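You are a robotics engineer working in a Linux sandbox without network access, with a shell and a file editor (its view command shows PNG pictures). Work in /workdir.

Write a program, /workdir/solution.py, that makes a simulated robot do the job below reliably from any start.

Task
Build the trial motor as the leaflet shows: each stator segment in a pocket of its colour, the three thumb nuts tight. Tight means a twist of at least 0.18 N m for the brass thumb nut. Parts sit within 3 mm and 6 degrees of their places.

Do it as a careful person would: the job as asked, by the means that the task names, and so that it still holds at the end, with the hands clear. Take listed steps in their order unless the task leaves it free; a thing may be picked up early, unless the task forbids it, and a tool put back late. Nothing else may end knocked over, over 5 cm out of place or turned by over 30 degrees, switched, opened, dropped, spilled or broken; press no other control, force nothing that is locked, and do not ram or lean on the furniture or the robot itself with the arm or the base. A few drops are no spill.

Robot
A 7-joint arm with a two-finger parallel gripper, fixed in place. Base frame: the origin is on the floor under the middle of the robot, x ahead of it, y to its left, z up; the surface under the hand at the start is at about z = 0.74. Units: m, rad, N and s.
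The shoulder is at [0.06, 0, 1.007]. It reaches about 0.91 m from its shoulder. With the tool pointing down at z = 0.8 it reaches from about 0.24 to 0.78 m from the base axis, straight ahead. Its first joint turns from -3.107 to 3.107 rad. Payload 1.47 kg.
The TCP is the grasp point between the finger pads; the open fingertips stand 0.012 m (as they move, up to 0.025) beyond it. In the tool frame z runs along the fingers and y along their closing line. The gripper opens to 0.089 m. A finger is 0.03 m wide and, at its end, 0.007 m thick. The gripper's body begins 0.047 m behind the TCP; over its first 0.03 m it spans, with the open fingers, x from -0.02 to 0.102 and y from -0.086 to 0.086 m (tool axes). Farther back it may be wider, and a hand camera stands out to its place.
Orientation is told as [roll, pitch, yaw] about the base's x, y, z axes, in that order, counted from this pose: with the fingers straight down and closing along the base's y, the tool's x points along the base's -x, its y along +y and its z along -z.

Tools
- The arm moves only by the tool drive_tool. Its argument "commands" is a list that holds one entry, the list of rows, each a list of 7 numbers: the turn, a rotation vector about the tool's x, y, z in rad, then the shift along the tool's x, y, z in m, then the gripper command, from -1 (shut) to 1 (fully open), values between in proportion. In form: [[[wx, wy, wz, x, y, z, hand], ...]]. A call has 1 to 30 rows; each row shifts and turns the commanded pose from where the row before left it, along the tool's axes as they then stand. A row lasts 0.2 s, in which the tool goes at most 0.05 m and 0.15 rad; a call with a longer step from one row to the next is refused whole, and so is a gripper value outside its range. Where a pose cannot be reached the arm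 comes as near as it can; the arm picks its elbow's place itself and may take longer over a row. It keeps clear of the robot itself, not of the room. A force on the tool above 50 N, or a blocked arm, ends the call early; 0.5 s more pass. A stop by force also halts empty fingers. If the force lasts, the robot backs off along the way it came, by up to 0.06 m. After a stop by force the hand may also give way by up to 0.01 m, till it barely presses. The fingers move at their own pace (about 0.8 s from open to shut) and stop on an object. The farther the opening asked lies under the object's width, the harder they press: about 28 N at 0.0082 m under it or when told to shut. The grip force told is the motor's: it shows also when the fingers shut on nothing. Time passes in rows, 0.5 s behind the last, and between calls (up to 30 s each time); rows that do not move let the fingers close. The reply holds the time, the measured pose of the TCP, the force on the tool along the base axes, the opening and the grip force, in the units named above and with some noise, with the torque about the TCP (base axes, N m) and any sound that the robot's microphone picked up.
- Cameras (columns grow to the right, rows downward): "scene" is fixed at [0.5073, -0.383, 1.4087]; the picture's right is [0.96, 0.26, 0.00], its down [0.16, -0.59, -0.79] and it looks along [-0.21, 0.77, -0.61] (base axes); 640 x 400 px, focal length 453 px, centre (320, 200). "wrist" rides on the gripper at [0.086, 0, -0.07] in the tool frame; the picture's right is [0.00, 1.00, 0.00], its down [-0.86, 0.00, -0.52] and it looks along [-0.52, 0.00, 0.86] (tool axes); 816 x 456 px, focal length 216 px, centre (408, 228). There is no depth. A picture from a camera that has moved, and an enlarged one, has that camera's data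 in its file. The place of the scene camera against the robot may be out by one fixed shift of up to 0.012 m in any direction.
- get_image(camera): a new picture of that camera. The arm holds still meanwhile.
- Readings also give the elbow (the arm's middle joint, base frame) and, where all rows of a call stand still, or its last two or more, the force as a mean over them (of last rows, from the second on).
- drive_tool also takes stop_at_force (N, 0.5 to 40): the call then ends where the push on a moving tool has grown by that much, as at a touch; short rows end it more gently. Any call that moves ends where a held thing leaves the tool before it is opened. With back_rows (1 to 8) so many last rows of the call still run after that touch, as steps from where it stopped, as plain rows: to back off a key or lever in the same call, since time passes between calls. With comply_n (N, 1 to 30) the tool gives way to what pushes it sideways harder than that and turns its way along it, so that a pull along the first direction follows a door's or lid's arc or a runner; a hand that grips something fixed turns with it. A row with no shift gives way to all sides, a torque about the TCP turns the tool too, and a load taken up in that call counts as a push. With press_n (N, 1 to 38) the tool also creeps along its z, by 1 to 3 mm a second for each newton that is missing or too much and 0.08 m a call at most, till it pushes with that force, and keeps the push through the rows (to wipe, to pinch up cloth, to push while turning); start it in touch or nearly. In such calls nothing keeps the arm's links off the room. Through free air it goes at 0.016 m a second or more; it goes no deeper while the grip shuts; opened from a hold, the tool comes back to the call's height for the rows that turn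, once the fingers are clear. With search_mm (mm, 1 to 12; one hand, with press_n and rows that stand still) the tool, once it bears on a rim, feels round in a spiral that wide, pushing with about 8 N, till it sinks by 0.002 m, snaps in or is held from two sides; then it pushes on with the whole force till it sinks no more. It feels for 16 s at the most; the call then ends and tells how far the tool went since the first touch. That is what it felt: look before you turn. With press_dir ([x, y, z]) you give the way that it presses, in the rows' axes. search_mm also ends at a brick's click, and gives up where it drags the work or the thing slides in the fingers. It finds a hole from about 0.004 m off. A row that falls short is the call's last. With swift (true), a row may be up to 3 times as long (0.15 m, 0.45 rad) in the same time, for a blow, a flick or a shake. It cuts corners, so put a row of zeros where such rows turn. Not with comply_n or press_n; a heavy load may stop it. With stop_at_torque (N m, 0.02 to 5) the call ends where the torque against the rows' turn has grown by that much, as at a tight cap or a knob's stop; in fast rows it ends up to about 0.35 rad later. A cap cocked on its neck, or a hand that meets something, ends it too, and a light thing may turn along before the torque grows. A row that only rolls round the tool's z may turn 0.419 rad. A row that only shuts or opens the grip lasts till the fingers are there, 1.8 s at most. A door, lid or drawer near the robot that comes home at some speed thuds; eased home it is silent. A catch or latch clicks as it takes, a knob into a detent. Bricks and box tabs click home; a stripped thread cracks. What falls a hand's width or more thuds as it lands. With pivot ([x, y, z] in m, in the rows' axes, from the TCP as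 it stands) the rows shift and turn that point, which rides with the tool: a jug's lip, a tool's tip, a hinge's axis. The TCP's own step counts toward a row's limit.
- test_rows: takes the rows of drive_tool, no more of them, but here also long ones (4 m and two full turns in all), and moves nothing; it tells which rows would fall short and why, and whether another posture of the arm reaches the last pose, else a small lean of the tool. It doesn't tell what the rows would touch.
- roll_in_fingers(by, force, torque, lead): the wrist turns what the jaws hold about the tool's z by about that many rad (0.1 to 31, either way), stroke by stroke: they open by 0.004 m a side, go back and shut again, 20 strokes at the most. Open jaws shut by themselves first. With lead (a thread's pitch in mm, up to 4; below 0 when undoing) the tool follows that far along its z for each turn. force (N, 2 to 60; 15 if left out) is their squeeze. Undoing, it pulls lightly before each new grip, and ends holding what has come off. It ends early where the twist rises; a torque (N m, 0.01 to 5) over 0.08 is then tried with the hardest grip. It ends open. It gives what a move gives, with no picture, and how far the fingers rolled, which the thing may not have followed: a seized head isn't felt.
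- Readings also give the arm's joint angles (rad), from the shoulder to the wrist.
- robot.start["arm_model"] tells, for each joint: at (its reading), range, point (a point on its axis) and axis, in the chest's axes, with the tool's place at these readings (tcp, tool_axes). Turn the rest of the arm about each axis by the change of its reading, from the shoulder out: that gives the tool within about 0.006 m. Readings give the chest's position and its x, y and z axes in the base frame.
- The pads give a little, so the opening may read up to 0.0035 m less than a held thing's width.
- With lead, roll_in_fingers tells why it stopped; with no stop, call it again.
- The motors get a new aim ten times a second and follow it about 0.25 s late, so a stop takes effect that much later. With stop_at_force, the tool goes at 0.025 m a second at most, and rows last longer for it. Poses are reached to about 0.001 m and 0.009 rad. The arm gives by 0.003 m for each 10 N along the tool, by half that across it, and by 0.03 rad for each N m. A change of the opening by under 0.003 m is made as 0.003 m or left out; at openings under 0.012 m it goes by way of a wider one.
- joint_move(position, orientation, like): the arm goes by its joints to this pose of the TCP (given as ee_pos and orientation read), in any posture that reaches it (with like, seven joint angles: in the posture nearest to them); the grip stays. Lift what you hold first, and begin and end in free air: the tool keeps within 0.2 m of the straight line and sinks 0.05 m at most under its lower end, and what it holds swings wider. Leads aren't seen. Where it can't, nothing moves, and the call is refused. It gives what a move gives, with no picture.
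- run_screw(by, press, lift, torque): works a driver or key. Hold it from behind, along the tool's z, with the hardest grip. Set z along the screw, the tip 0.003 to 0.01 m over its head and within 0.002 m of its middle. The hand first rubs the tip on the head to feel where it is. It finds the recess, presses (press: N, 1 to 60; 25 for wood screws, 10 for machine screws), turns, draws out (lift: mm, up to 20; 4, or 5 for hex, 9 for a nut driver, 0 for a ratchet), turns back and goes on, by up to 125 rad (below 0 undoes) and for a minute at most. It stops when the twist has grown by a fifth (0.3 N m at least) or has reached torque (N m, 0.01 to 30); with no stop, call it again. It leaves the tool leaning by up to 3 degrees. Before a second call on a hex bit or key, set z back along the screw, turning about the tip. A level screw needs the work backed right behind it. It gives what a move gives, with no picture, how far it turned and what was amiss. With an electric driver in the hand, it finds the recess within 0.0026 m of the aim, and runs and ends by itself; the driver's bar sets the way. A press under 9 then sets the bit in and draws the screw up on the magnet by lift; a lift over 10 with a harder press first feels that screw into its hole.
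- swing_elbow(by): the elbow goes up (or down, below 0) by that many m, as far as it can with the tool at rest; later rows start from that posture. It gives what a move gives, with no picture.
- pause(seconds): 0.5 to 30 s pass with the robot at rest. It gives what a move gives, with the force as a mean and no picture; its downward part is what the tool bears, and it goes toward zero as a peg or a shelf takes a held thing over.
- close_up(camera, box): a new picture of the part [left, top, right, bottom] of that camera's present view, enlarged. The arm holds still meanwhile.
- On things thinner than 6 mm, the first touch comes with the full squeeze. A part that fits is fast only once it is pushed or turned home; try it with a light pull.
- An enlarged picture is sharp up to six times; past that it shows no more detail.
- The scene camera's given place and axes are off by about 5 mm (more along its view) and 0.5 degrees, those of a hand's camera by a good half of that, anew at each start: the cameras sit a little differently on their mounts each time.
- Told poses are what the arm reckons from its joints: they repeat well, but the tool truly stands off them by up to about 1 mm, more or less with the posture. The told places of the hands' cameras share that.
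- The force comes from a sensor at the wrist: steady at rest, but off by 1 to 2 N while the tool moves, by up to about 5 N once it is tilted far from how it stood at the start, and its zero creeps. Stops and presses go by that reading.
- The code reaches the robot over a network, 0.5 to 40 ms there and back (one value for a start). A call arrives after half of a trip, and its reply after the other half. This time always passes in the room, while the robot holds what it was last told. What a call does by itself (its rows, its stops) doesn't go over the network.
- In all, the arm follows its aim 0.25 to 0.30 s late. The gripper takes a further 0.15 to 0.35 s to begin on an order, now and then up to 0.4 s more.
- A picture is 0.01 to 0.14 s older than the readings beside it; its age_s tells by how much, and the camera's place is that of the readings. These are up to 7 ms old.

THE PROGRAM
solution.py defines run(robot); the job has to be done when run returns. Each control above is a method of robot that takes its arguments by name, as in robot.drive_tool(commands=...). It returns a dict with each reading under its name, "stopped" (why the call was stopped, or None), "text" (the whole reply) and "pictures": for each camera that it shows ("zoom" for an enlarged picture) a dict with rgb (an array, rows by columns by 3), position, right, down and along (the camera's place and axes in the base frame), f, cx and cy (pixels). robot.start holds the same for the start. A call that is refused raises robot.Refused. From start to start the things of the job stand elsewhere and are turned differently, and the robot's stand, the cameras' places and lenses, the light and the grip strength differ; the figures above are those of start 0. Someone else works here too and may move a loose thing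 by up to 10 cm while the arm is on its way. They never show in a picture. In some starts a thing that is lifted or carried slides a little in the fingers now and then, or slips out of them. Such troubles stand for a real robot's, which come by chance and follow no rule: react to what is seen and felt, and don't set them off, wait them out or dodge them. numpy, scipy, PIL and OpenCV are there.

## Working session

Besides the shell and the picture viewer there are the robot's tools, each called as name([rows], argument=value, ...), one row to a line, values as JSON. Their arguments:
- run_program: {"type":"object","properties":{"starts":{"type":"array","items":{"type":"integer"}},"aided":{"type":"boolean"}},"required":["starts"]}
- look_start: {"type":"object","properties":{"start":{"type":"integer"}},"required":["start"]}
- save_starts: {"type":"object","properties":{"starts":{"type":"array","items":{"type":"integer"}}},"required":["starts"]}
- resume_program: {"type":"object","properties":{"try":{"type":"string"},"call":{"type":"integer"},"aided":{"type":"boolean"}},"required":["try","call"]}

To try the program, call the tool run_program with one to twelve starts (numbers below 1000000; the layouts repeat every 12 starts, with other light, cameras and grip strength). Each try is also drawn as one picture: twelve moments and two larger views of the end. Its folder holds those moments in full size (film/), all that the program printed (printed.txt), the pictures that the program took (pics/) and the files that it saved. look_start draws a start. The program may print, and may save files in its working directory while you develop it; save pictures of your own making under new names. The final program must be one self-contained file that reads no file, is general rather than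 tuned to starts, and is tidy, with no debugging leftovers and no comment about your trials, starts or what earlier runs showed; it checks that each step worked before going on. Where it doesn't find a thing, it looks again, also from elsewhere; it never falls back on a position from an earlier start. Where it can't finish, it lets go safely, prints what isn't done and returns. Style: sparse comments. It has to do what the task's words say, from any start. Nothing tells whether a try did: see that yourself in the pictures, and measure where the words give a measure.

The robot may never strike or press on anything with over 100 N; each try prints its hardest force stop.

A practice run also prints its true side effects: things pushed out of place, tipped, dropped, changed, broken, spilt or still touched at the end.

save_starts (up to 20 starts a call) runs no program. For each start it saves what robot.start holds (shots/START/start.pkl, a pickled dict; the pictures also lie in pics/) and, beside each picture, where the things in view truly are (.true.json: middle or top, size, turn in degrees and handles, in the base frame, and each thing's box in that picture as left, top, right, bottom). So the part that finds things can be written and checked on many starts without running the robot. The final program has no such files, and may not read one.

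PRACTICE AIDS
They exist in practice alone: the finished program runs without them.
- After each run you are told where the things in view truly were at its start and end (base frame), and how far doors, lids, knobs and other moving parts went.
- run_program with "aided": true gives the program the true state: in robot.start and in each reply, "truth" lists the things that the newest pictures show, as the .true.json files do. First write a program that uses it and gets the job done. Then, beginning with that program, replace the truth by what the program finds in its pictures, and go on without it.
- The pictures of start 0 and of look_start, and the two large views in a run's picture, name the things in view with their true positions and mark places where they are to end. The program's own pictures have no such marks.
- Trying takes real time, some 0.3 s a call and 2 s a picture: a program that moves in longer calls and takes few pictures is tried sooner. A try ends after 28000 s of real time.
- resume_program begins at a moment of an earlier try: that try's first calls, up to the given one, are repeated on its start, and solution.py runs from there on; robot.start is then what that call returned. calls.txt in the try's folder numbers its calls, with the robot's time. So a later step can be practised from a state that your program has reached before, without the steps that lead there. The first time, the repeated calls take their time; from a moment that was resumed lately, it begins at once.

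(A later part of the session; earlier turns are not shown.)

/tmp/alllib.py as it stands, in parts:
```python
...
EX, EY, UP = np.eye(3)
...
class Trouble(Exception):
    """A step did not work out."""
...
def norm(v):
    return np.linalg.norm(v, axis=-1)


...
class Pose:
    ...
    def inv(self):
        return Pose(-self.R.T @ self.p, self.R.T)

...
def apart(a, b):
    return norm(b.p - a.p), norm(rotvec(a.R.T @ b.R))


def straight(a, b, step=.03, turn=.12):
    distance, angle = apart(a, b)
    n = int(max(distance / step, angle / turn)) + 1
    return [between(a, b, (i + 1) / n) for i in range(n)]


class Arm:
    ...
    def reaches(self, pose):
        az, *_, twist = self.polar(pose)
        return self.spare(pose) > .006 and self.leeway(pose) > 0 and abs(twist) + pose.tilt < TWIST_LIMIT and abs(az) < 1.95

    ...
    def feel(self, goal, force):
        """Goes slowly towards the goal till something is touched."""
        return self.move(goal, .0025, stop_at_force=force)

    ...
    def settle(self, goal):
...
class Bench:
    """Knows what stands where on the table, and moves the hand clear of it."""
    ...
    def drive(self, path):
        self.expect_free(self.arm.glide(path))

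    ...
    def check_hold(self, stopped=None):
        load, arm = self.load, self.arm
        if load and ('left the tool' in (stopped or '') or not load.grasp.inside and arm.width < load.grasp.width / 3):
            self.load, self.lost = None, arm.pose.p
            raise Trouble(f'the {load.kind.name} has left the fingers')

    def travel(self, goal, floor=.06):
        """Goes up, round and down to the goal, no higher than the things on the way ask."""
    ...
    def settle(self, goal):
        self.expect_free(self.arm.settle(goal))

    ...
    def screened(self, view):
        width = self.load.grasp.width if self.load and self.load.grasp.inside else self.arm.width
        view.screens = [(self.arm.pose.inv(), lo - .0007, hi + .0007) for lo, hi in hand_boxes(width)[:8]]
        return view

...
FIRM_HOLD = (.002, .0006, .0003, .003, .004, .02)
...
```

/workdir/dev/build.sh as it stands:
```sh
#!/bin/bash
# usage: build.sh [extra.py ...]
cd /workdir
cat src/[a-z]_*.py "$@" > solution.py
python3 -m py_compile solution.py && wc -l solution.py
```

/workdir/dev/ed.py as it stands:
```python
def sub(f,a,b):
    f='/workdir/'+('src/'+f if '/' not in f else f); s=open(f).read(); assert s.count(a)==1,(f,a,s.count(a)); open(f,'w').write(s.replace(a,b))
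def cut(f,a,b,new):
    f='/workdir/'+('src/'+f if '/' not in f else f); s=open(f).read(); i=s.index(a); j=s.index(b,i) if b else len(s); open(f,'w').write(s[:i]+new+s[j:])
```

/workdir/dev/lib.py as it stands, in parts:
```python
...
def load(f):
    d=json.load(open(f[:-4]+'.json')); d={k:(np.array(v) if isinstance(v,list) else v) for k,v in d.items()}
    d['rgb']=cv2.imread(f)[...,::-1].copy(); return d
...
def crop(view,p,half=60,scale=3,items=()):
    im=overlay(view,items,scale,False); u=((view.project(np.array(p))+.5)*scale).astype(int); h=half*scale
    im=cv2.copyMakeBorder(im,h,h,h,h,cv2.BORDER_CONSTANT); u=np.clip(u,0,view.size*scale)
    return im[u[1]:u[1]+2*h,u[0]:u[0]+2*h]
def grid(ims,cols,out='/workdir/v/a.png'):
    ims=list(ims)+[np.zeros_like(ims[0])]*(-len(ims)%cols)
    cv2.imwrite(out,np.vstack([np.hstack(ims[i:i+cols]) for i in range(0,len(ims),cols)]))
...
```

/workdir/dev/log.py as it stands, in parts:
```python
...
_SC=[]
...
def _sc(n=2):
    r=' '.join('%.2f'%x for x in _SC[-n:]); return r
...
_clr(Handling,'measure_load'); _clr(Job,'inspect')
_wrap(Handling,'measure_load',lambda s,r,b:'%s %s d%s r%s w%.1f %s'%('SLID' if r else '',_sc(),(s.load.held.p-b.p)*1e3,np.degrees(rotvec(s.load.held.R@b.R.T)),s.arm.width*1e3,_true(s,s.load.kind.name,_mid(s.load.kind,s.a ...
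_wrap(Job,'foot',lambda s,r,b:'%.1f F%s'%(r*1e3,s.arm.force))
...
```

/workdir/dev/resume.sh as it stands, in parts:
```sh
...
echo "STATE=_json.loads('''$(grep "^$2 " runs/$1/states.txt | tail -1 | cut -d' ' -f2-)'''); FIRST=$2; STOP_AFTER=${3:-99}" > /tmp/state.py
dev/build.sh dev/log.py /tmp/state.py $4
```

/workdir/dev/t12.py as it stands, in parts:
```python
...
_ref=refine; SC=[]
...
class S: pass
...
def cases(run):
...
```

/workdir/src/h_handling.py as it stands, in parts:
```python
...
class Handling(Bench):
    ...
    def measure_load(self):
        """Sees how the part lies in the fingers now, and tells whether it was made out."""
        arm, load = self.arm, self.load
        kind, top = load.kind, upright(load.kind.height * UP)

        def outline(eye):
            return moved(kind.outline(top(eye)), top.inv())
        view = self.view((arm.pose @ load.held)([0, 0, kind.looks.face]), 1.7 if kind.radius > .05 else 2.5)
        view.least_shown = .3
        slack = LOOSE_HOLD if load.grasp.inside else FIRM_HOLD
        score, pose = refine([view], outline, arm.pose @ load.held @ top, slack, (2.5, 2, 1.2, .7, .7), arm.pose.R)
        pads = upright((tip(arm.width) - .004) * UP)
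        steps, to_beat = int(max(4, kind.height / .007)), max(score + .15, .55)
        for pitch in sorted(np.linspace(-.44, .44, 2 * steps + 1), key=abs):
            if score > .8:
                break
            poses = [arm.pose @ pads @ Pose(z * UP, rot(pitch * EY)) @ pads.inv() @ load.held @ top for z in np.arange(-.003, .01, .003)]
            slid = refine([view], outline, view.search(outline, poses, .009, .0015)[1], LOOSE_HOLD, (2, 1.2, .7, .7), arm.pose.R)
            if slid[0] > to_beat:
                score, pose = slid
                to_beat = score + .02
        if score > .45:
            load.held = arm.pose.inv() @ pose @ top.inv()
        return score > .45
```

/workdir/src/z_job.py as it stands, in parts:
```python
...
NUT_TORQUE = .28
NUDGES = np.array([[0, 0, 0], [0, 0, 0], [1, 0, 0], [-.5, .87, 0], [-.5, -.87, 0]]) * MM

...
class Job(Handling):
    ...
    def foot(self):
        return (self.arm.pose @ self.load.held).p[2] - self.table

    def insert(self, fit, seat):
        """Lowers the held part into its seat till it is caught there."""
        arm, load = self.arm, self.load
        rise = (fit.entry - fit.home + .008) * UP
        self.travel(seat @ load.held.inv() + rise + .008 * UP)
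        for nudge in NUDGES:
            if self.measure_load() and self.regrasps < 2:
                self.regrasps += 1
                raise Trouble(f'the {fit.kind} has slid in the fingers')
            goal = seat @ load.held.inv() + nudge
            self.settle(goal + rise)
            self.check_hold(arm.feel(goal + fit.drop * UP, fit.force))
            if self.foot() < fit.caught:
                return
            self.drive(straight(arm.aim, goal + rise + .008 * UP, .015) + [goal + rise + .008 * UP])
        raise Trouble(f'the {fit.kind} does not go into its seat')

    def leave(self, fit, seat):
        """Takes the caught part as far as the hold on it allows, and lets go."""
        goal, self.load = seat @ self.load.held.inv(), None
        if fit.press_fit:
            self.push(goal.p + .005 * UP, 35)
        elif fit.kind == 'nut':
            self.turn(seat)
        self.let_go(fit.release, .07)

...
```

```bash
cd /workdir && grep -A4 -B1 '^#460 ' runs/023_start0/log.txt | cut -c1-200; grep -A4 -B1 '^#433 ' runs/023_start3/log.txt| cut -c1-200;  grep -A3 -B1 '^#260 ' runs/023_start0/log.txt| cut -c1-200; grep -A3 -B1 '^#201 ' runs/023_start0/log.txt| cut -c1-200; grep -A3 -B1 '^#419 ' runs/029_start1/log.txt| cut -c1-200; grep -A3 -B1 '^#414 ' runs/029_start7/log.txt| cut -c1-200;  grep -A3 -B1 '^#226 ' runs/029_start6/log.txt| cut -c1-200; grep -c measure_load runs/029*/log.txt; grep -h 'measure_load SLID' runs/029*/log.txt | cut -c1-170
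```

```text
#458 t843 take w26.0 F[-0.2  0.2 -0.5] q[-0.2  0.2 -1.4]
#460 t847 measure_load  0.77 d[ 0.2 -0.5  0.1] r[-0.  0.  0.] w26.0 
#462 t849 foot 105.5 F[-0.1  0.1  0.8]
   roll 13.003 5 [346.4 393.8 875.8]
   roll 13.003 5 [346.3 393.8 871.2]
   !! #467 roll_in_fingers it turns too hard, or the strokes slip, at about 0.23 N m
#431 t666 take w25.6 F[ 0.1  0.5 -0.8] q[-0.3  0.   1.2]
#433 t671 measure_load  0.74 0.74 d[-1.3  0.7  0. ] r[0. 0. 0.] w25.6 
#436 t674 foot 105.6 F[0.1 0.2 0.3]
   roll 13.003 5 [276.4 407.6 875.2]
   roll 13.003 5 [276.2 407.6 872.8]
   !! #441 roll_in_fingers the twist at the wrist rose to the torque asked for
#258 t410 take w12.0 F[-0.2 -0.1 -4.8] q[ 0.2 -0.1 -1.4]
#260 t414 measure_load  1.00 d[ 0.2 -0.2  0. ] r[-0. -0. -0.] w12.0 true-est [ 0.1  0.1 -0.2] yaw 88.0 tilt 0
#262 t418 foot 21.4 F[ 0.1  0.  -4.8]
#265 t420 inspect rotor 0.96 high -1.8 true-est [ 0.6  1.  -0.5] yaw 88.0 tilt 0
#267 ---- ring
#199 t320 take w30.0 F[-0.5  0.3 -2. ] q[ 0.3 -0.2 -0.1]
#201 t325 measure_load  0.79 d[-0.9 -0.2 -0.1] r[-0.  -0.1 -0.3] w30.0 true-est [-0.8  0.3  0.2] yaw -85.0 tilt 0
#206 t332 foot 39.5 F[ 0.6 -3.4 -1.7]
#209 t335 inspect blue 0.76 high 0.5 true-est [ 0.9  0.4 -0.5] yaw -85.0 tilt 0
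#212 ---- blue
#417 t764 take w14.7 F[0.6 0.8 0.2] q[-0.6  0.5 -1.6]
#419 t768 measure_load  0.93 d[-0.   0.2 -0.2] r[0. 0. 0.] w14.7 
#421 t772 foot 78.1 F[0.8 0.8 0.3]
#424 t775 inspect spacer 0.88 high 1.0 
#426 ---- spacer
#412 t738 take w14.4 F[ 0.6 -0.2  0. ] q[-0.4  0.3  1.1]
#414 t744 measure_load  0.93 d[ 0.4 -0.5 -0.1] r[-0.  0. -0.] w14.4 
#416 t747 foot 106.5 F[ 0.3 -0.3  0.3]
#418 t748 measure_load  0.98 d[ 0.3 -0.2 -0.2] r[-0.  0. -0.] w14.4 
#420 t753 foot 78.9 F[ 0.  -0.2  0.1]
#224 t409 take w30.0 F[ 0.   0.4 -2. ] q[-0.2  0.1  1.1]
#226 t414 measure_load SLID 0.55 0.76 d[-4.  -0.9 -0.5] r[ 0.5 -1.  -0.1] w30.0 true-est [0.1 1.2 0.2] yaw 115.0 tilt 0
#230 t425 put_down yel100(303,304) q[ 0.   0.  -1.6]
#231 ---- yellow
#233 t429 notice yel79(303,305) | 14
runs/029_start1/log.txt:23
runs/029_start11/log.txt:24
runs/029_start6/log.txt:38
runs/029_start7/log.txt:27
#153 t279 measure_load SLID 0.41 0.77 d[ 1.6 -0.6  3.2] r[0.4 0.4 0.3] w30.0 true-est [ 1.1 -0.1 -1.2] yaw -50.0 tilt 1
#326 t606 measure_load SLID 0.61 0.86 d[-1.9 -0.5 -1.3] r[0.1 0.3 0.2] w30.0 true-est [ 0.5  0.2 -1.1] yaw 110.0 tilt 1
#387 t713 measure_load SLID 0.47 0.96 d[-1.3 -0.5 -2.2] r[ 0.1 -0.3  2.9] w55.3 true-est [14.8  3.8 -0.6] yaw 28.0 tilt 0
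#93 t178 measure_load SLID 0.56 0.77 d[-0.7 -1.2  2.4] r[-0.  -1.2  0.2] w30.1 true-est [1.1 0.9 0.3] yaw 75.0 tilt 1
#370 t688 measure_load SLID 0.58 0.99 d[-0.5 -0.5 -3.2] r[ 0.   0.1 -0.1] w55.0 true-est [-12.8 -18.4   0.6] yaw -165.0 tilt 0
#385 t717 measure_load SLID 0.58 0.33 d[-1.8 -0.6 -2.1] r[-0.  -0.6 -0. ] w55.0 true-est [-13.3 -17.6   0.1] yaw -170.0 tilt 1
#402 t747 measure_load SLID 0.61 0.99 d[-0.5 -0.5 -3.4] r[ 0.1 -0.2  0.2] w55.0 true-est [-12.9 -18.7  -0.2] yaw -165.0 tilt 0
#575 t1151 measure_load SLID 0.69 0.88 d[-3.2  0.2  2.6] r[ 0.1 -1.2  0. ] w25.6 
#226 t414 measure_load SLID 0.55 0.76 d[-4.  -0.9 -0.5] r[ 0.5 -1.  -0.1] w30.0 true-est [0.1 1.2 0.2] yaw 115.0 tilt 0
#321 t589 measure_load SLID 0.23 0.45 d[0. 0. 0.] r[0. 0. 0.] w11.6 true-est [ 2.4  5.7 -1.9] yaw -108.0 tilt 20
#360 t670 measure_load SLID 0.00 0.45 d[0. 0. 0.] r[0. 0. 0.] w11.6 true-est [ 3.4  6.  -3.5] yaw 73.0 tilt 21
#391 t743 measure_load SLID 0.26 0.39 d[0. 0. 0.] r[0. 0. 0.] w11.6 true-est [ 2.4  4.6 -3.5] yaw -107.0 tilt 15
#395 t749 measure_load SLID 0.26 0.36 d[0. 0. 0.] r[0. 0. 0.] w11.6 true-est [ 1.6  3.7 -3.9] yaw -108.0 tilt 13
#399 t754 measure_load SLID 0.26 0.36 d[0. 0. 0.] r[0. 0. 0.] w11.6 true-est [ 1.7  4.4 -3.6] yaw -108.0 tilt 13
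#404 t761 measure_load SLID 0.26 0.39 d[0. 0. 0.] r[0. 0. 0.] w11.6 true-est [ 1.4  4.  -3.8] yaw -108.0 tilt 13
#409 t768 measure_load SLID 0.28 0.45 d[0. 0. 0.] r[0. 0. 0.] w11.6 true-est [ 1.9  3.3 -3.7] yaw -108.0 tilt 13
#444 t847 measure_load SLID 0.28 0.39 d[0. 0. 0.] r[0. 0. 0.] w11.6 true-est [ 1.7  4.3 -3.4] yaw 72.0 tilt 14
#448 t852 measure_load SLID 0.20 0.42 d[0. 0. 0.] r[0. 0. 0.] w11.6 true-est [ 1.4  3.8 -3.1] yaw 72.0 tilt 14
#453 t859 measure_load SLID 0.31 0.45 d[0. 0. 0.] r[0. 0. 0.] w11.6 true-est [ 1.3  3.8 -3.4] yaw 72.0 tilt 13
#457 t865 measure_load SLID 0.23 0.51 d[0. 0. 0.] r[0. 0. 0.] w11.6 true-est [ 1.3  3.5 -4. ] yaw 72.0 tilt 13
#461 t871 measure_load SLID 0.23 0.51 d[0. 0. 0.] r[0. 0. 0.] w11.6 true-est [ 1.   3.3 -3.1] yaw 72.0 tilt 12
#506 t965 measure_load SLID 0.17 0.51 d[0. 0. 0.] r[0. 0. 0.] w11.6 true-est [ 2.9  2.5 -4.3] yaw -4.0 tilt 12
#510 t971 measure_load SLID 0.35 0.51 d[0. 0. 0.] r[0. 0. 0.] w11.6 true-est [ 2.6  1.8 -4.8] yaw -4.0 tilt 11
#514 t977 measure_load SLID 0.31 0.48 d[0. 0. 0.] r[0. 0. 0.] w11.6 true-est [ 2.8  2.4 -4.3] yaw -4.0 tilt 11
#518 t982 measure_load SLID 0.31 0.39 d[0. 0. 0.] r[0. 0. 0.] w11.6 true-est [ 2.9  2.2 -4.3] yaw -4.0 tilt 11
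#523 t989 measure_load SLID 0.31 0.39 d[0. 0. 0.] r[0. 0. 0.] w11.6 true-est [ 3.2  2.3 -4.7] yaw -3.0 tilt 10
#560 t1074 measure_load SLID 0.00 0.36 d[0. 0. 0.] r[0. 0. 0.] w11.6 true-est [4.  2.9 0.6] yaw 175.0 tilt 21
#564 t1079 measure_load SLID 0.14 0.45 d[0. 0. 0.] r[0. 0. 0.] w11.6 true-est [3.8 3.4 0.4] yaw 175.0 tilt 21
#568 t1083 measure_load SLID 0.20 0.48 d[0. 0. 0.] r[0. 0. 0.] w11.6 true-est [ 4.7  2.7 -0.1] yaw 175.0 tilt 21
#572 t1088 measure_load SLID 0.20 0.45 d[0. 0. 0.] r[0. 0. 0.] w11.6 true-est [4.4 2.9 0.2] yaw 175.0 tilt 20
#576 t1092 measure_load SLID 0.20 0.39 d[0. 0. 0.] r[0. 0. 0.] w11.6 true-est [4.2 2.9 0.3] yaw 175.0 tilt 20
#608 t1170 measure_load SLID 0.14 0.45 d[0. 0. 0.] r[0. 0. 0.] w11.6 true-est [ 4.1  2.4 -0.7] yaw -5.0 tilt 19
#613 t1175 measure_load SLID 0.17 0.42 d[0. 0. 0.] r[0. 0. 0.] w11.6 true-est [ 3.4  2.6 -0.4] yaw -6.0 tilt 19
#618 t1182 measure_load SLID 0.17 0.51 d[0. 0. 0.] r[0. 0. 0.] w11.6 true-est [ 3.3  1.7 -1.1] yaw -5.0 tilt 17
#623 t1189 measure_load SLID 0.11 0.36 d[0. 0. 0.] r[0. 0. 0.] w11.6 true-est [ 2.5  2.3 -2.2] yaw -4.0 tilt 13
#628 t1196 measure_load SLID 0.28 0.48 d[0. 0. 0.] r[0. 0. 0.] w11.6 true-est [ 2.4  1.8 -2.4] yaw -4.0 tilt 12
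#164 t297 measure_load SLID 0.52 0.81 d[-4.1 -1.   2.9] r[ 0.4 -0.2  0.1] w30.0 true-est [-0.1 -0.9 -0.2] yaw -5.0 tilt 1
#342 t622 measure_load SLID 0.64 0.91 d[-0.7 -0.2 -2.1] r[ 0.3 -1.2 -0.8] w55.2 true-est [  6.5 -14.9  -1.3] yaw -44.0 tilt 2
#355 t648 measure_load SLID 0.61 0.90 d[-0.5 -0.6 -2.1] r[ 0.1 -0.2 -0.4] w56.1 true-est [  6.8 -14.9  -0.5] yaw -44.0 tilt 0
#371 t677 measure_load SLID 0.54 0.91 d[-0.5 -0.9 -2.7] r[ 0.5 -0.2 -0.8] w55.5 true-est [  7.  -15.3  -0.4] yaw -44.0 tilt 0
#472 t842 measure_load SLID 0.32 0.83 d[ 2.1 -0.3 -0.1] r[0.2 0.1 0. ] w43.2 true-est [28.3 -2.9 -0.3] yaw -45.0 tilt 0
```

```bash
cd /workdir/dev && cat > /tmp/e1.py <<'E'
from ed import *
sub('h_handling.py','''            if score > .8:
                break
            poses = [''','''            poses = [''')
sub('h_handling.py','''                to_beat = score + .02
''','''                to_beat = score + .02
            if score > .8:
                break
''')
sub('h_handling.py',"max(score + .15, .55)","max(score + .13, .55)")
cut('z_job.py','    def insert(self, fit, seat):','    def leave(self','''    def line_up(self, fit, seat):
        """Sees how the part lies in the fingers, and gives the hand's pose that puts it on its seat."""
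        if not self.measure_load() and self.regrasps < 2:
            self.regrasps += 1
            raise Trouble(f'the {fit.kind} is not made out in the fingers')
        held = self.load.held
        goal = seat @ held.inv()
        if not self.arm.reaches(goal) or fit.kind == 'nut' and (held.tilt > .05 or norm(held.p[:2]) > .0018):
            raise Trouble(f'the {fit.kind} has slid in the fingers')
        return goal

    def insert(self, fit, seat):
        """Lowers the held part into its seat till it is caught there."""
        arm = self.arm
        near, clear = ((fit.entry - fit.home + h) * UP for h in (.008, .016))
        self.travel(seat @ self.load.held.inv() + clear)
        for nudge in NUDGES:
            goal = self.line_up(fit, seat) + nudge
            if apart(arm.pose, goal)[1] < .06:
                self.settle(goal + near)
                self.check_hold(arm.feel(goal + fit.drop * UP, fit.force))
                if self.foot() < fit.caught:
                    return
            self.drive(straight(arm.aim, goal + clear, .015, .06) + [goal + clear])
        raise Trouble(f'the {fit.kind} does not go into its seat')

''')
sub('z_job.py',"NUDGES = np.array([[0, 0, 0], [0, 0, 0], [1","NUDGES = np.array([[0, 0, 0], [0, 0, 0], [0, 0, 0], [1")
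sub('dev/log.py',"%('SLID' if r else '',_sc(),","%('' if r else 'UNSEEN','%.2f>%.2f'%(_SC[0],max(_SC)),")
E
PYTHONPATH=. python3 /tmp/e1.py; cat resume.sh; grep -n -- '---- rotor' ../runs/029_start6/log.txt; cd ..; dev/resume.sh 029_start6 300 12
```

```text
#!/bin/bash
# usage: resume.sh run call [stop_after] [extra.py]: builds a solution that carries on from the state saved at that call
cd /workdir
echo "STATE=_json.loads('''$(grep "^$2 " runs/$1/states.txt | tail -1 | cut -d' ' -f2-)'''); FIRST=$2; STOP_AFTER=${3:-99}" > /tmp/state.py
dev/build.sh dev/log.py /tmp/state.py $4
102:#300 ---- rotor
112:#328 ---- rotor
123:#364 ---- rotor
143:#416 ---- rotor
163:#472 ---- rotor
173:#493 ---- rotor
189:#533 ---- rotor
210:#585 ---- rotor
230:#639 ---- rotor
1953 solution.py
```

resume_program(try="029_start6", call=300, aided=true)

```text
start 6: the program ran to its end; ended at 648 s after 55 calls; force stops 0; side effects: none; picture: runs/030_start6/film.png
truly, at the start (base frame, m): trial motor housing middle [0.378, 0.449, 0.794], turned -45.0 degrees; red stator segment middle [0.221, 0.427, 0.762], turned -35.0 degrees; yellow stator segment middle [0.294, 0.251, 0.762], turned -129.0 degrees; blue stator segment middle [0.015, 0.661, 0.762], turned -30.0 degrees; red stator segment middle [0.333, 0.675, 0.762], turned 76.0 degrees; yellow stator segment middle [0.175, 0.39, 0.762], turned -96.0 degrees; blue stator segment middle [0.445, 0.589, 0.762], turned 31.0 degrees; red stator segment middle [0.16, 0.811, 0.762], turned 131.0 degrees; yellow stator segment middle [0.258, 0.725, 0.762], turned 5.0 degrees; blue stator segment middle [0.484, 0.542, 0.762], turned -9.0 degrees; motor bearing middle [0.281, 0.346, 0.748], turned -173.0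 degrees; motor bearing middle [0.16, 0.53, 0.748], turned 113.0 degrees; magnet rotor middle [0.788, 0.199, 0.764], turned -119.0 degrees; terminal ring middle [0.431, 0.208, 0.749], turned -177.0 degrees; three-armed end shield middle [0.573, 0.37, 0.749], turned -73.0 degrees; white spacer middle [0.724, 0.355, 0.748], turned -71.0 degrees
truly, at the end (base frame, m): trial motor housing middle [0.378, 0.449, 0.794], turned -45.0 degrees; red stator segment middle [0.407, 0.478, 0.792], turned -45.0 degrees; yellow stator segment middle [0.382, 0.489, 0.792], turned -5.0 degrees; blue stator segment middle [0.419, 0.453, 0.792], turned -85.0 degrees; red stator segment middle [0.338, 0.459, 0.792], turned 75.0 degrees; yellow stator segment middle [0.411, 0.426, 0.792], turned -125.0 degrees; blue stator segment middle [0.355, 0.482, 0.792], turned 34.0 degrees; red stator segment middle [0.389, 0.409, 0.792], turned -165.0 degrees; yellow stator segment middle [0.341, 0.432, 0.792], turned 115.0 degrees; blue stator segment middle [0.361, 0.412, 0.792], turned 155.0 degrees; motor bearing middle [0.16, 0.53, 0.748], turned 113.0 degrees; magnet rotor middle [0.379, 0.449, 0.819], turned -109.0 degrees; terminal ring middle [0.37, 0.441, 0.822], turned -165.0 degrees; three-armed end shield middle [0.573, 0.37, 0.749], turned -73.0 degrees; white spacer middle [0.724, 0.355, 0.748], turned -71.0 degrees; white spacer middle [0.818, 0.311, 0.748], turned -91.0 degrees
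```

```bash
cd /workdir && cut -c1-190 runs/030_start6/log.txt; cat runs/030_start6/printed.txt
```

```text
#302 ---- rotor
#304 t546 notice rot/0/92(788,198) spa100(817,309) | 10
#304 t546 approach rot/0/92(788,198) lean 0.35 tw 0.8 cost 0.7 open 64 suits 0 rights () true-est [-0.7  0.7  0.1] yaw -119.0 tilt 90
#311 t559 take w47.2 F[ 0.3  0.3 -4.8] q[-0.4  0.1  0.8]
#316 t574 put_down rot/0/100(576,218) q[ 0.2  0.4 -0.9]
#318 t577 notice rot/0/84(577,217) nut92(643,184) | 10
#318 t577 approach rot/0/84(577,217) lean 0.52 tw -0.5 cost 0.0 open 28 suits 1 rights () true-est [0.1 1.2 0.2] yaw -37.0 tilt 90
#323 t590 take w11.6 F[-0.1  0.2 -4.3] q[-0.1 -0.2 -0.4]
#325 t595 measure_load  0.00>0.92 d[15.3  0.7 19.4] r[-0.  19.6 -0.1] w11.6 true-est [-0.4  0.5  0.4] yaw -108.0 tilt 20
#327 t598 measure_load  0.92>0.92 d[-0.5 -0.1 -0.1] r[-0.  -0.1 -0. ] w11.6 true-est [-0.4  0.7  0.2] yaw -109.0 tilt 1
#331 t608 foot 19.8 F[ 0.2  0.1 -3.2]
#335 t614 inspect rotor 0.88 high -1.5 true-est [1.1 1.1 0. ] yaw -109.0 tilt 0
   joint_move #337 [ 1.   0.1 -0.   1.7  0.   1.3 -0. ]
#340 ---- ring
#342 t626 notice rin100(442,213) | 10
#342 t626 approach rin100(442,213) lean 0.00 tw -1.2 cost 0.0 open 28 suits 1 rights () true-est [-17.9 -14.6   0.3] yaw -177.0 tilt 0
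#346 t633 take w55.4 F[ 0.   0.2 -0.9] q[-0.2  0.1 -1.2]
#348 t637 measure_load  0.66>1.00 d[-0.8 -0.1 -2.9] r[ 0.2 -0.6 -1.6] w55.4 true-est [-13.4 -18.6  -0.3] yaw -163.0 tilt 0
#350 t642 foot 74.1 F[0.1 0.1 0.2]
#353 t645 inspect ring 0.84 high -0.0 true-est [-12.7 -17.3  -0.5] yaw -165.0 tilt 0
#355 ---- spacer
cpu 5
```

```bash
cd /workdir && mkdir -p dev/old/src5 && cp src/*.py dev/old/src5/ && dev/build.sh dev/log.py
```

```text
1952 solution.py
```

run_program(starts=[14,16,21,22], aided=true)

```text
start 14: the program ran to its end; ended at 1603 s after 624 calls; force stops 0; side effects: none; picture: runs/031_start14/film.png
truly, at the start (base frame, m): trial motor housing middle [0.535, 0.1, 0.794], turned -90.0 degrees; red stator segment middle [0.366, 0.419, 0.762], turned 145.0 degrees; yellow stator segment middle [0.513, -0.013, 0.762], turned -9.0 degrees; blue stator segment middle [0.616, 0.497, 0.762], turned 85.0 degrees; red stator segment middle [0.671, 0.002, 0.762], turned 11.0 degrees; yellow stator segment middle [0.571, 0.215, 0.762], turned -71.0 degrees; blue stator segment middle [0.73, 0.344, 0.762], turned 114.0 degrees; red stator segment middle [0.691, 0.253, 0.762], turned 108.0 degrees; yellow stator segment middle [0.645, 0.155, 0.762], turned -159.0 degrees; blue stator segment middle [0.47, 0.323, 0.762], turned -43.0 degrees; motor bearing middle [0.464, 0.391, 0.748], turned -99.0 degrees; motor bearing middle [0.673, 0.068, 0.748], turned 46.0 degrees; magnet rotor middle [0.605, -0.379, 0.799], turned -174.0 degrees; terminal ring middle [0.394, -0.2, 0.749], turned 33.0 degrees; three-armed end shield middle [0.573, -0.133, 0.749], turned -92.0 degrees; white spacer middle [0.333, 0.032, 0.748], turned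 121.0 degrees
truly, at the end (base frame, m): trial motor housing middle [0.535, 0.1, 0.794], turned -90.0 degrees; red stator segment middle [0.515, 0.065, 0.792], turned 150.0 degrees; yellow stator segment middle [0.497, 0.114, 0.792], turned 70.0 degrees; blue stator segment middle [0.542, 0.14, 0.792], turned -11.0 degrees; red stator segment middle [0.515, 0.135, 0.792], turned 31.0 degrees; yellow stator segment middle [0.566, 0.126, 0.792], turned -50.0 degrees; blue stator segment middle [0.496, 0.086, 0.792], turned 109.0 degrees; red stator segment middle [0.576, 0.1, 0.792], turned -90.0 degrees; yellow stator segment middle [0.542, 0.06, 0.792], turned -170.0 degrees; blue stator segment middle [0.567, 0.073, 0.792], turned -130.0 degrees; motor bearing middle [0.536, 0.1, 0.852], turned 63.0 degrees; magnet rotor middle [0.535, 0.1, 0.819], turned -106.0 degrees; terminal ring middle [0.542, 0.111, 0.822], turned 30.0 degrees; three-armed end shield middle [0.541, 0.088, 0.843], turned -90.0 degrees; white spacer middle [0.524, 0.033, 0.826], turned 124.0 degrees; brass thumb nut middle [0.484, 0.143, 0.848], turned -140.0 degrees
Trying again, as the red has left the fingers.
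Trying again, as the red is not between the fingers.
Trying again, as the blue has left the fingers.
Trying again, as the nut has slid in the fingers.
The motor is built, and its nuts are tight.

start 16: the program ran to its end; ended at 1456 s after 583 calls; force stops 0; side effects: none; picture: runs/031_start16/film.png
truly, at the start (base frame, m): trial motor housing middle [0.484, 0.343, 0.794], turned -45.0 degrees; red stator segment middle [0.339, 0.413, 0.762], turned -72.0 degrees; yellow stator segment middle [0.213, 0.519, 0.762], turned -130.0 degrees; blue stator segment middle [0.324, 0.263, 0.762], turned -44.0 degrees; red stator segment middle [0.603, 0.466, 0.762], turned -136.0 degrees; yellow stator segment middle [0.193, 0.459, 0.762], turned -129.0 degrees; blue stator segment middle [0.103, 0.446, 0.762], turned 134.0 degrees; red stator segment middle [0.368, 0.565, 0.762], turned -141.0 degrees; yellow stator segment middle [0.489, 0.516, 0.762], turned 56.0 degrees; blue stator segment middle [0.324, 0.609, 0.762], turned 2.0 degrees; motor bearing middle [0.569, 0.418, 0.748], turned -106.0 degrees; motor bearing middle [0.386, 0.46, 0.748], turned 59.0 degrees; magnet rotor middle [0.874, 0.324, 0.799], turned -164.0 degrees; terminal ring middle [0.542, 0.129, 0.749], turned -55.0 degrees; three-armed end shield middle [0.704, 0.262, 0.749], turned -62.0 degrees; white spacer middle [0.724, -0.041, 0.748], turned -99.0 degrees
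truly, at the end (base frame, m): trial motor housing middle [0.484, 0.343, 0.794], turned -45.0 degrees; red stator segment middle [0.513, 0.373, 0.792], turned -45.0 degrees; yellow stator segment middle [0.518, 0.32, 0.792], turned -125.0 degrees; blue stator segment middle [0.524, 0.347, 0.792], turned -85.0 degrees; red stator segment middle [0.446, 0.353, 0.792], turned 75.0 degrees; yellow stator segment middle [0.448, 0.326, 0.792], turned 115.0 degrees; blue stator segment middle [0.467, 0.306, 0.792], turned 155.0 degrees; red stator segment middle [0.495, 0.304, 0.792], turned -165.0 degrees; yellow stator segment middle [0.488, 0.383, 0.792], turned -5.0 degrees; blue stator segment middle [0.461, 0.377, 0.792], turned 35.0 degrees; motor bearing middle [0.484, 0.343, 0.852], turned -104.0 degrees; magnet rotor middle [0.485, 0.343, 0.819], turned -140.0 degrees; terminal ring middle [0.497, 0.34, 0.822], turned -45.0 degrees; three-armed end shield middle [0.497, 0.339, 0.843], turned -45.0 degrees; brass thumb nut middle [0.523, 0.288, 0.848], turned 179.0 degrees; brass thumb nut middle [0.418, 0.337, 0.848], turned 26.0 degrees
The motor is built, and its nuts are tight.

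start 21: the program ran to its end; ended at 1440 s after 567 calls; force stops 0; side effects: none; picture: runs/031_start21/film.png
truly, at the start (base frame, m): trial motor housing middle [0.449, 0.308, 0.794], turned -45.0 degrees; red stator segment middle [0.539, 0.501, 0.762], turned -23.0 degrees; yellow stator segment middle [0.202, 0.599, 0.762], turned 13.0 degrees; blue stator segment middle [0.313, 0.519, 0.762], turned 129.0 degrees; red stator segment middle [0.581, 0.423, 0.762], turned 39.0 degrees; yellow stator segment middle [0.242, 0.504, 0.762], turned 30.0 degrees; blue stator segment middle [0.124, 0.418, 0.762], turned -175.0 degrees; red stator segment middle [0.119, 0.577, 0.762], turned 20.0 degrees; yellow stator segment middle [0.392, 0.448, 0.762], turned -146.0 degrees; blue stator segment middle [0.194, 0.341, 0.762], turned 38.0 degrees; motor bearing middle [0.151, 0.507, 0.748], turned 105.0 degrees; motor bearing middle [0.341, 0.206, 0.748], turned 152.0 degrees; magnet rotor middle [0.64, -0.07, 0.799], turned 6.0 degrees; terminal ring middle [0.474, 0.077, 0.749], turned -10.0 degrees; three-armed end shield middle [0.658, 0.209, 0.749], turned -29.0 degrees; white spacer middle [0.709, 0.092, 0.748], turned 141.0 degrees
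truly, at the end (base frame, m): trial motor housing middle [0.449, 0.308, 0.794], turned -45.0 degrees; red stator segment middle [0.478, 0.336, 0.792], turned -44.0 degrees; yellow stator segment middle [0.452, 0.349, 0.792], turned -5.0 degrees; blue stator segment middle [0.49, 0.311, 0.792], turned -85.0 degrees; red stator segment middle [0.459, 0.269, 0.792], turned -165.0 degrees; yellow stator segment middle [0.413, 0.291, 0.792], turned 115.0 degrees; blue stator segment middle [0.432, 0.272, 0.792], turned 155.0 degrees; red stator segment middle [0.41, 0.318, 0.792], turned 75.0 degrees; yellow stator segment middle [0.482, 0.284, 0.792], turned -125.0 degrees; blue stator segment middle [0.426, 0.341, 0.792], turned 35.0 degrees; motor bearing middle [0.449, 0.307, 0.852], turned 149.0 degrees; magnet rotor middle [0.449, 0.307, 0.819], turned 52.0 degrees; terminal ring middle [0.446, 0.321, 0.822], turned 75.0 degrees; three-armed end shield middle [0.462, 0.303, 0.843], turned -45.0 degrees; brass thumb nut middle [0.487, 0.253, 0.848], turned -3.0 degrees; brass thumb nut middle [0.477, 0.368, 0.848], turned 54.0 degrees
Trying again, as the blue has left the fingers.
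Trying again, as the blue has left the fingers.
Trying again, as the nut has slid in the fingers.
The motor is built, and its nuts are tight.

start 22: the program ran to its end; ended at 2360 s after 1258 calls; force stops 0; side effects: none; picture: runs/031_start22/film.png
truly, at the start (base frame, m): trial motor housing middle [0.449, 0.449, 0.794], turned -45.0 degrees; red stator segment middle [0.232, 0.708, 0.762], turned 140.0 degrees; yellow stator segment middle [0.178, 0.624, 0.762], turned -15.0 degrees; blue stator segment middle [0.306, 0.516, 0.762], turned -53.0 degrees; red stator segment middle [0.374, 0.553, 0.762], turned 150.0 degrees; yellow stator segment middle [0.158, 0.792, 0.762], turned -141.0 degrees; blue stator segment middle [0.564, 0.513, 0.762], turned -120.0 degrees; red stator segment middle [0.068, 0.689, 0.762], turned -83.0 degrees; yellow stator segment middle [0.438, 0.611, 0.762], turned -70.0 degrees; blue stator segment middle [0.262, 0.598, 0.762], turned -66.0 degrees; motor bearing middle [0.14, 0.501, 0.748], turned 81.0 degrees; motor bearing middle [0.263, 0.381, 0.748], turned -53.0 degrees; magnet rotor middle [0.831, 0.161, 0.799], turned -123.0 degrees; terminal ring middle [0.531, 0.247, 0.749], turned -137.0 degrees; three-armed end shield middle [0.644, 0.393, 0.749], turned -42.0 degrees; white spacer middle [0.735, -0.012, 0.748], turned 59.0 degrees
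truly, at the end (base frame, m): 
Trying again, as the red is not between the fingers.
Trying again, as the red has left the fingers.
Trying again, as the red has left the fingers.
Trying again, as no good hold on the red is found.
Trying again, as the red has left the fingers.
Trying again, as no good hold on the red is found.
Trying again, as no good hold on the red is found.
Trying again, as the red has left the fingers.
Trying again, as no good hold on the red is found.
Trying again, as no good hold on the red is found.
Trying again, as the red has left the fingers.
Trying again, as the blue does not go into its seat.
Trying again, as the nut has slid in the fingers.
Trying again, as the nut has slid in the fingers.
Trying again, as the nut has left the fingers.
Trying again, as the nut has slid in the fingers.
Trying again, as the nut has left the fingers.
Trying again, as the nut has slid in the fingers.
Trying again, as the nut has slid in the fingers.
Trying again, as the nut has slid in the fingers.
Trying again, as the nut has left the fingers.
Trying again, as the nut has slid in the fingers.
Stopped, as the step with the nut keeps failing. Not done: nut, nut, nut, the last check of the nuts.
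```

```bash
cd /workdir && grep -n -- '---- nut' runs/031_start22/log.txt | head -1; awk '/---- nut/{f=1} f' runs/031_start22/log.txt | cut -c1-175 | head -130
```

```text
403:#1131 ---- nut
#1131 ---- nut
#1133 t2135 notice nut91(660,79) nut90(680,141) nut79(602,123) | 3
#1133 t2135 approach nut91(660,79) lean 0.00 tw -1.3 cost 0.0 open 42 suits 1 rights () 
#1141 t2146 take w26.2 F[-2.1  2.1 -2.1] q[-0.3  0.2 -1.4]
#1143 t2150 measure_load  0.68>0.84 d[-3.7 -1.   3. ] r[-0.2 -1.6 -0. ] w26.2 
#1150 t2164 put_down nut100(604,372) q[-0.   0.1 -1.6]
#1151 ---- nut
#1153 t2168 notice nut91(602,375) | 3
#1153 t2168 approach nut91(602,375) lean 0.00 tw -1.6 cost 0.0 open 42 suits 1 rights () 
#1161 t2179 take w26.2 F[-2.1  2.2 -1.8] q[-0.   0.  -1.6]
#1163 t2182 measure_load  0.66>0.81 d[-3.6 -1.1  2.8] r[ 0.1 -1.2  0. ] w26.2 
#1167 t2192 put_down nut100(604,372) q[-0.   0.1 -1.6]
#1168 ---- nut
#1170 t2197 notice nut93(604,375) | 3
#1170 t2197 approach nut93(604,375) lean 0.00 tw -1.6 cost 0.0 open 42 suits 1 rights () 
   !! #1175 drive_tool stopped in row 4: the held thing left the tool; the commanded pose is now the measured one
#1175 t2205 take RAISES the nut has left the fingers [604.6 375.7 789.6] w0.0
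#1178 t2210 notice nut94(603,375) nut87(599,123) nut80(678,143) | 3
#1178 ---- nut
#1180 t2214 notice nut93(680,141) nut75(601,123) | 3
#1180 t2214 approach nut93(680,141) lean 0.00 tw -1.7 cost 0.0 open 42 suits 1 rights () 
#1184 t2221 take w25.9 F[-2.6  1.9 -2.1] q[-0.1  0.1 -1.7]
#1186 t2225 measure_load  0.57>0.75 d[-4.7 -0.9  4.2] r[-1.  -3.1 -0.2] w25.9 
   !! #1188 drive_tool stopped in row 3: the held thing left the tool; the commanded pose is now the measured one
#1188 t2229 put_down RAISES the nut has left the fingers [286.4 401.5 820.4] w0.0
#1191 t2233 notice nut/0/91(227,395) | 3
#1191 ---- nut
#1193 t2239 notice nut91(601,122) | 3
#1193 t2239 approach nut91(601,122) lean 0.00 tw -1.7 cost 0.0 open 42 suits 1 rights () 
#1197 t2245 take w25.9 F[-2.2  2.1 -2.1] q[-0.1  0.  -1.7]
#1199 t2249 measure_load  0.57>0.72 d[-5.5 -1.2  4.7] r[-0.6 -3.7 -0.1] w25.9 
#1203 t2260 put_down nut100(288,511) q[ 0.3 -0.1 -1.5]
#1204 ---- nut
#1206 t2265 notice nut93(285,513) nut/0/65(226,395) | 3
#1206 t2265 approach nut93(285,513) lean 0.00 tw -1.5 cost 0.0 open 42 suits 1 rights () 
#1211 t2273 take w25.9 F[-2.2  2.3 -2.2] q[ 0.3 -0.2 -1.4]
#1213 t2276 measure_load  0.67>0.84 d[-3.5 -1.3  2.8] r[-0.3 -1.5 -0. ] w25.9 
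#1219 t2289 put_down nut100(494,266) q[ 0.1  0.  -1.6]
#1220 ---- nut
#1222 t2294 notice nut94(493,269) | 3
#1222 t2294 approach nut94(493,269) lean 0.00 tw -1.6 cost 0.0 open 42 suits 1 rights () 
#1226 t2300 take w25.6 F[-2.2  2.3 -1.8] q[ 0.1 -0.1 -1.6]
#1228 t2304 measure_load  0.61>0.83 d[-4.3 -1.3  4.1] r[-0.4 -2.4 -0.1] w25.6 
#1233 t2316 put_down nut100(494,266) q[ 0.1 -0.  -1.6]
#1234 ---- nut
#1236 t2320 notice nut93(493,269) | 3
#1236 t2320 approach nut93(493,269) lean 0.00 tw -1.6 cost 0.0 open 42 suits 1 rights () 
#1240 t2327 take w25.6 F[-2.6  2.6 -1.8] q[ 0.2 -0.1 -1.6]
   !! #1241 drive_tool stopped in row 5: the held thing left the tool; the commanded pose is now the measured one
#1244 t2332 notice nut/0/88(522,320) nut82(605,374) | 3
#1244 ---- nut
#1246 t2336 notice nut91(604,374) nut/0/72(521,320) | 3
#1246 t2336 approach nut91(604,374) lean 0.00 tw -1.8 cost 0.0 open 42 suits 1 rights () 
#1250 t2342 take w25.6 F[-2.5  2.5 -1.8] q[ 0.2 -0.2 -1.7]
#1252 t2346 measure_load  0.62>0.83 d[-4.3 -1.1  4.1] r[-0.3 -2.7 -0. ] w25.6 
#1257 t2357 put_down nut100(604,372) q[ 0.2 -0.1 -1.5]
cpu 183
```

```bash
cd /workdir && grep -h 'measure_housing\|touch' runs/031_start*/log.txt | cut -c1-150; grep 'measure_load\|inspect\|foot' runs/031_start22/log.txt | cut -c1-150 | head -80
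```

```text
#33 t73 touch 783.7 expected 784.4
#33 t73 measure_housing mount [ 2.9  0.6  6.5  3.3 -3.9 -1.7] H [534.4  99.8 739.7] -0.1 studs 19.9 plate 0.0 rybrybryb CAL=[0.00285, 0.0006, 0.00651,
#33 t75 touch 783.9 expected 784.3
#33 t75 measure_housing mount [ 2.4 -1.5  3.3 -0.7 -4.2 -1. ] H [484.1 343.3 739.9] 4.9 studs 64.9 plate 45.0 brybrybry CAL=[0.00244, -0.00152, 0.0033
#34 t75 touch 783.9 expected 783.5
#34 t75 measure_housing mount [-2.1 -3.2 -3.3 -4.6  3.1  0.9] H [450.  307.4 739.9] 5.0 studs 65.0 plate 45.0 brybrybry CAL=[-0.00208, -0.00323, -0.00
#34 t76 touch 784.3 expected 784.4
#34 t76 measure_housing mount [ 2.7  0.6  3.3  5.2 -8.3  6.3] H [448.5 449.4 740.3] 4.7 studs 64.7 plate 45.0 brybrybry CAL=[0.00269, 0.0006, 0.00325,
#45 t107 measure_load  0.95>0.95 d[-0.1 -0.6  0.5] r[-0.   0.2 -0. ] w32.0 true-est [ 0.8 -0.9  0.3] yaw -31.0 tilt 0
#47 t111 foot 28.0 F[0.2 0.6 0.1]
#86 t162 measure_load  0.73>0.74 d[-0.8 -0.5 -0.2] r[ 0.  -0.   0.5] w30.1 true-est [ 0.8 -0.5 -0.4] yaw -166.0 tilt 0
#90 t170 foot 38.6 F[ 0.8  0.2 -2.1]
#93 t172 inspect red 0.87 high -0.5 true-est [ 0.1 -0.8 -0.3] yaw -166.0 tilt 0
#146 t276 measure_load  0.77>0.82 d[-0.1 -1.3 -0. ] r[-0.1 -0.   0.5] w30.1 true-est [ 1.9 -0.5 -0.2] yaw 75.0 tilt 1
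#148 t282 foot 40.8 F[-0.5 -0.3  1.3]
#151 t284 inspect red 0.89 high 0.5 true-est [-0.1 -0.2 -0.3] yaw 75.0 tilt 0
#743 t1502 measure_load  0.77>0.78 d[ 0.1  0.1 -0. ] r[0.  0.  0.2] w30.1 true-est [-0.4 -0.5 -0.7] yaw -46.0 tilt 0
#747 t1509 foot 38.9 F[-0.9  1.8 -3.2]
#750 t1512 inspect red 0.88 high 0.4 true-est [-0.6 -1.1 -0.3] yaw -45.0 tilt 0
#762 t1532 measure_load  0.83>0.87 d[-0.1 -0.5 -0.1] r[ 0.  -0.   0.1] w30.1 true-est [ 0.  -1.4  0.1] yaw -5.0 tilt 0
#765 t1538 foot 38.8 F[-0.6  1.7 -2.8]
#768 t1541 inspect yellow 0.76 high 0.4 true-est [ 0.6 -0.1 -0.3] yaw -5.0 tilt 0
#794 t1589 measure_load  0.81>0.84 d[ 0.2 -0.5 -0. ] r[-0.   0.   0.4] w30.1 true-est [ 0.5 -0.9  0.1] yaw -125.0 tilt 0
#797 t1595 foot 38.5 F[-0.3  1.6 -2.2]
#800 t1598 inspect yellow 0.85 high 1.1 true-est [ 0.1  0.3 -0.3] yaw -124.0 tilt 0
#825 t1649 measure_load  0.81>0.81 d[ 0.3  0.2 -0. ] r[-0.   0.   0.3] w30.1 true-est [ 0.1 -0.5 -0.1] yaw 115.0 tilt 0
#827 t1655 foot 39.0 F[-0.2  0.8 -2.2]
#830 t1658 inspect yellow 0.87 high 0.7 true-est [ 0.6 -0.3 -0.3] yaw 116.0 tilt 0
#843 t1682 measure_load  0.51>0.87 d[-11.   -1.2   3.9] r[  0.3 -16.1   1.6] w30.1 true-est [0.4 4.5 0.8] yaw -85.0 tilt 0
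#845 t1684 measure_load  0.81>0.81 d[ 0.4 -0.1  0.1] r[0.  0.  0.3] w30.1 true-est [0.7 2.9 2. ] yaw -84.0 tilt 16
#847 t1687 foot 70.2 F[-1.4  0.8 -0.5]
#849 t1688 measure_load  0.81>0.81 d[ 0.4 -0.1  0. ] r[0.  0.  0.1] w30.1 true-est [0.9 3.1 1.8] yaw -83.0 tilt 16
#851 t1692 foot 70.0 F[-1.1  0.9 -0.8]
#853 t1693 measure_load  0.81>0.81 d[-0.7 -0.  -0. ] r[ 0.  0. -0.] w30.1 true-est [0.4 3.7 2.5] yaw -83.0 tilt 16
#855 t1697 foot 69.9 F[-1.7  0.5 -0.5]
#857 t1698 measure_load  0.79>0.82 d[ 0.3 -0.2  0. ] r[0.  0.  0.1] w30.1 true-est [0.7 3.4 1.8] yaw -84.0 tilt 16
#859 t1702 foot 70.1 F[-1.2  1.  -0.7]
#861 t1703 measure_load  0.81>0.81 d[0.1 0.3 0. ] r[ 0.   0.  -0.2] w30.1 true-est [0.1 2.9 1.7] yaw -83.0 tilt 16
#863 t1706 foot 69.7 F[-1.7  1.1 -1.1]
#878 t1734 measure_load  0.79>0.83 d[-0.2 -1.1  0.1] r[-0.1 -0.   0.4] w30.1 true-est [ 1.4  0.3 -0.3] yaw -86.0 tilt 1
#880 t1739 foot 39.2 F[-1.5  1.8 -2.6]
#883 t1742 inspect blue 0.78 high 0.4 true-est [ 0.7  0.3 -0.3] yaw -85.0 tilt 0
#900 t1768 measure_load  0.82>0.83 d[-0.5  0.   0. ] r[-0.   0.   0.2] w30.1 true-est [-0.1 -0.5 -0.8] yaw 155.0 tilt 1
#904 t1776 foot 38.3 F[-1.1  1.2 -2.6]
#907 t1779 inspect blue 0.67 high -0.4 true-est [ 1.  -0.4 -0.3] yaw 155.0 tilt 0
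#944 t1854 measure_load  0.88>0.88 d[-1.1 -0.7  0.1] r[-0.  -0.   0.5] w30.1 true-est [ 0.8 -1.  -0.8] yaw 35.0 tilt 0
#946 t1859 foot 39.1 F[-1.2  2.1 -3.3]
#949 t1862 inspect blue 0.75 high 1.7 true-est [ 0.7 -1.  -0.3] yaw 35.0 tilt 0
#964 t1891 measure_load  0.98>0.98 d[-0.1 -0.6  0.1] r[ 0.  -0.1  0.3] w12.2 true-est [ 0.8 -0.4  0. ] yaw -95.0 tilt 0
#966 t1898 foot 19.9 F[-0.6  1.8 -5. ]
#970 t1903 inspect rotor 0.96 high -1.7 true-est [ 0.5 -0.4 -0.3] yaw -94.0 tilt 0
#983 t1925 measure_load  0.93>0.93 d[-0.8 -0.8 -1.8] r[-0.2 -0.5 -0.5] w56.0 true-est [-12.5 -18.8  -0.1] yaw -165.0 tilt 1
#985 t1930 foot 74.0 F[-1.4  1.4 -1.4]
#988 t1933 inspect ring 0.86 high -0.6 true-est [-13.4 -18.7  -0.8] yaw -165.0 tilt 0
#999 t1951 measure_load  0.98>0.98 d[-0.2 -0.8 -0. ] r[0. 0. 0.] w14.4 
#1001 t1956 foot 78.0 F[-1.2  1.8 -0.3]
#1004 t1959 inspect spacer 0.84 high 0.4 
#1016 t1981 measure_load  0.83>0.83 d[ 0.7 -1.3 -0. ] r[0. 0. 0.] w14.1 true-est [ 0.6  0.1 -0.5] yaw 116.0 tilt 0
#1019 t1984 foot 107.1 F[-1.7  1.5 -0.9]
#1021 t1986 measure_load  0.93>0.93 d[-0.2  0.2 -0.1] r[-0.  0. -0.] w14.1 true-est [ 1.4  0.6 -0.2] yaw 116.0 tilt 0
#1025 t1991 foot 106.1 F[-1.4  1.9 -1.1]
#1027 t1992 measure_load  0.93>0.93 d[ 0.2  0.1 -0.1] r[0. 0. 0.] w14.1 true-est [ 1.3 -0.2 -0.2] yaw 116.0 tilt 0
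#1029 t1997 foot 78.2 F[-1.7  1.5 -1.1]
#1032 t2000 inspect spacer 0.83 high 0.7 true-est [ 0.2  0.  -0.3] yaw 116.0 tilt 0
#1045 t2021 measure_load  0.88>0.90 d[ 0.6 -1.  -0.1] r[0. 0. 0.] w14.7 
#1047 t2024 foot 106.2 F[-1.7  1.7 -1.3]
#1049 t2026 measure_load  0.89>0.91 d[-0.2  0.1 -0.1] r[-0.  0. -0.] w14.7 
#1053 t2032 foot 78.3 F[-1.8  1.8 -1. ]
#1056 t2035 inspect spacer 0.70 high 0.0 
#1069 t2054 measure_load  0.85>0.85 d[-0.1 -0.8  0.5] r[-0.1  0.   0.1] w43.5 true-est [  5.6 -18.6   0.3] yaw -45.0 tilt 0
#1074 t2063 foot 93.6 F[-1.8  1.7 -2.4]
#1077 t2066 inspect shield 0.64 high 0.1 true-est [  5.3 -19.5  -0.3] yaw -45.0 tilt 0
#1088 t2084 measure_load  0.55>0.95 d[-1.3 -1.1  4.4] r[-0.1 -0.2 -0. ] w30.7 true-est [0.3 0.8 0.8] yaw 45.0 tilt 0
#1092 t2090 foot 133.0 F[-1.9  1.4 -3. ]
#1143 t2150 measure_load  0.68>0.84 d[-3.7 -1.   3. ] r[-0.2 -1.6 -0. ] w26.2 
#1163 t2182 measure_load  0.66>0.81 d[-3.6 -1.1  2.8] r[ 0.1 -1.2  0. ] w26.2 
#1186 t2225 measure_load  0.57>0.75 d[-4.7 -0.9  4.2] r[-1.  -3.1 -0.2] w25.9 
#1199 t2249 measure_load  0.57>0.72 d[-5.5 -1.2  4.7] r[-0.6 -3.7 -0.1] w25.9 
#1213 t2276 measure_load  0.67>0.84 d[-3.5 -1.3  2.8] r[-0.3 -1.5 -0. ] w25.9 
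#1228 t2304 measure_load  0.61>0.83 d[-4.3 -1.3  4.1] r[-0.4 -2.4 -0.1] w25.6 
#1252 t2346 measure_load  0.62>0.83 d[-4.3 -1.1  4.1] r[-0.3 -2.7 -0. ] w25.6 
```

```bash
cd /workdir/dev && cat > t16.py <<'E'
from t12 import *
from t12 import _ref
ims=[]
for run in ('031_start22','031_start14','031_start21','031_start16'):
  k=0
  for n,name,pose,w,seat,v,l in cases(run):
    if name=='nut' and k<(2 if '22' in run else 2):
        k+=1
        s=S(); s.arm=S(); s.arm.pose=pose; s.arm.width=w; s.load=None; v=Bench.screened(s,v); v.least_shown=.3
        sc,a=_ref([v],nut_outline,seat,FIRM_HOLD,(2.5,2,1.2,.7,.7),pose.R)
        print(run,n,'%.2f'%sc,l[:90].strip(), (pose.inv()@a).p*1e3)
        ims.append(crop(v,a([0,0,.01]),75,3,[(nut_outline,a,'')]))
grid(ims,4)
E
python3 t16.py
```

```text
031_start22 1143 0.59 #1143 t2150 measure_load  0.68>0.84 d[-3.7 -1.   3. ] r[-0.2 -1.6 -0. ] w26.2 [ 0.35 -0.15 30.81]
031_start22 1163 0.62 #1163 t2182 measure_load  0.66>0.81 d[-3.6 -1.1  2.8] r[ 0.1 -1.2  0. ] w26.2 [-0.66 -0.78 32.03]
031_start14 529 0.83 #529 t961 measure_load  0.86>0.89 d[-0.6 -0.   0.1] r[ 0. -0.  0.] w26.0 [-0.13 -0.15 31.86]
031_start14 552 0.82 #552 t1139 measure_load  0.79>0.94 d[-1.5  1.3  1. ] r[ 0.5  2.  -0.1] w25.6 [-1.77  1.08 32.94]
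031_start21 477 0.84 #477 t814 measure_load  0.91>0.92 d[-0.7  0.1  0.1] r[-0. -0.  0.] w25.9 [-1.64  0.36 33.01]
031_start21 498 0.67 #498 t992 measure_load  0.70>0.86 d[-3.3  0.4  2.5] r[ 0.3 -1.3  0. ] w26.4 [-0.39 -0.13 32.09]
031_start16 487 0.75 #487 t814 measure_load  0.77>0.89 d[-1.1  0.6  0.1] r[0. 0. 0.] w26.1 [-1.78  0.49 32.47]
031_start16 507 0.76 #507 t1002 measure_load  0.85>0.88 d[-0.   0.4  0.2] r[-0.   0.1  0. ] w25.7 [ 0.11  0.08 32.35]
```

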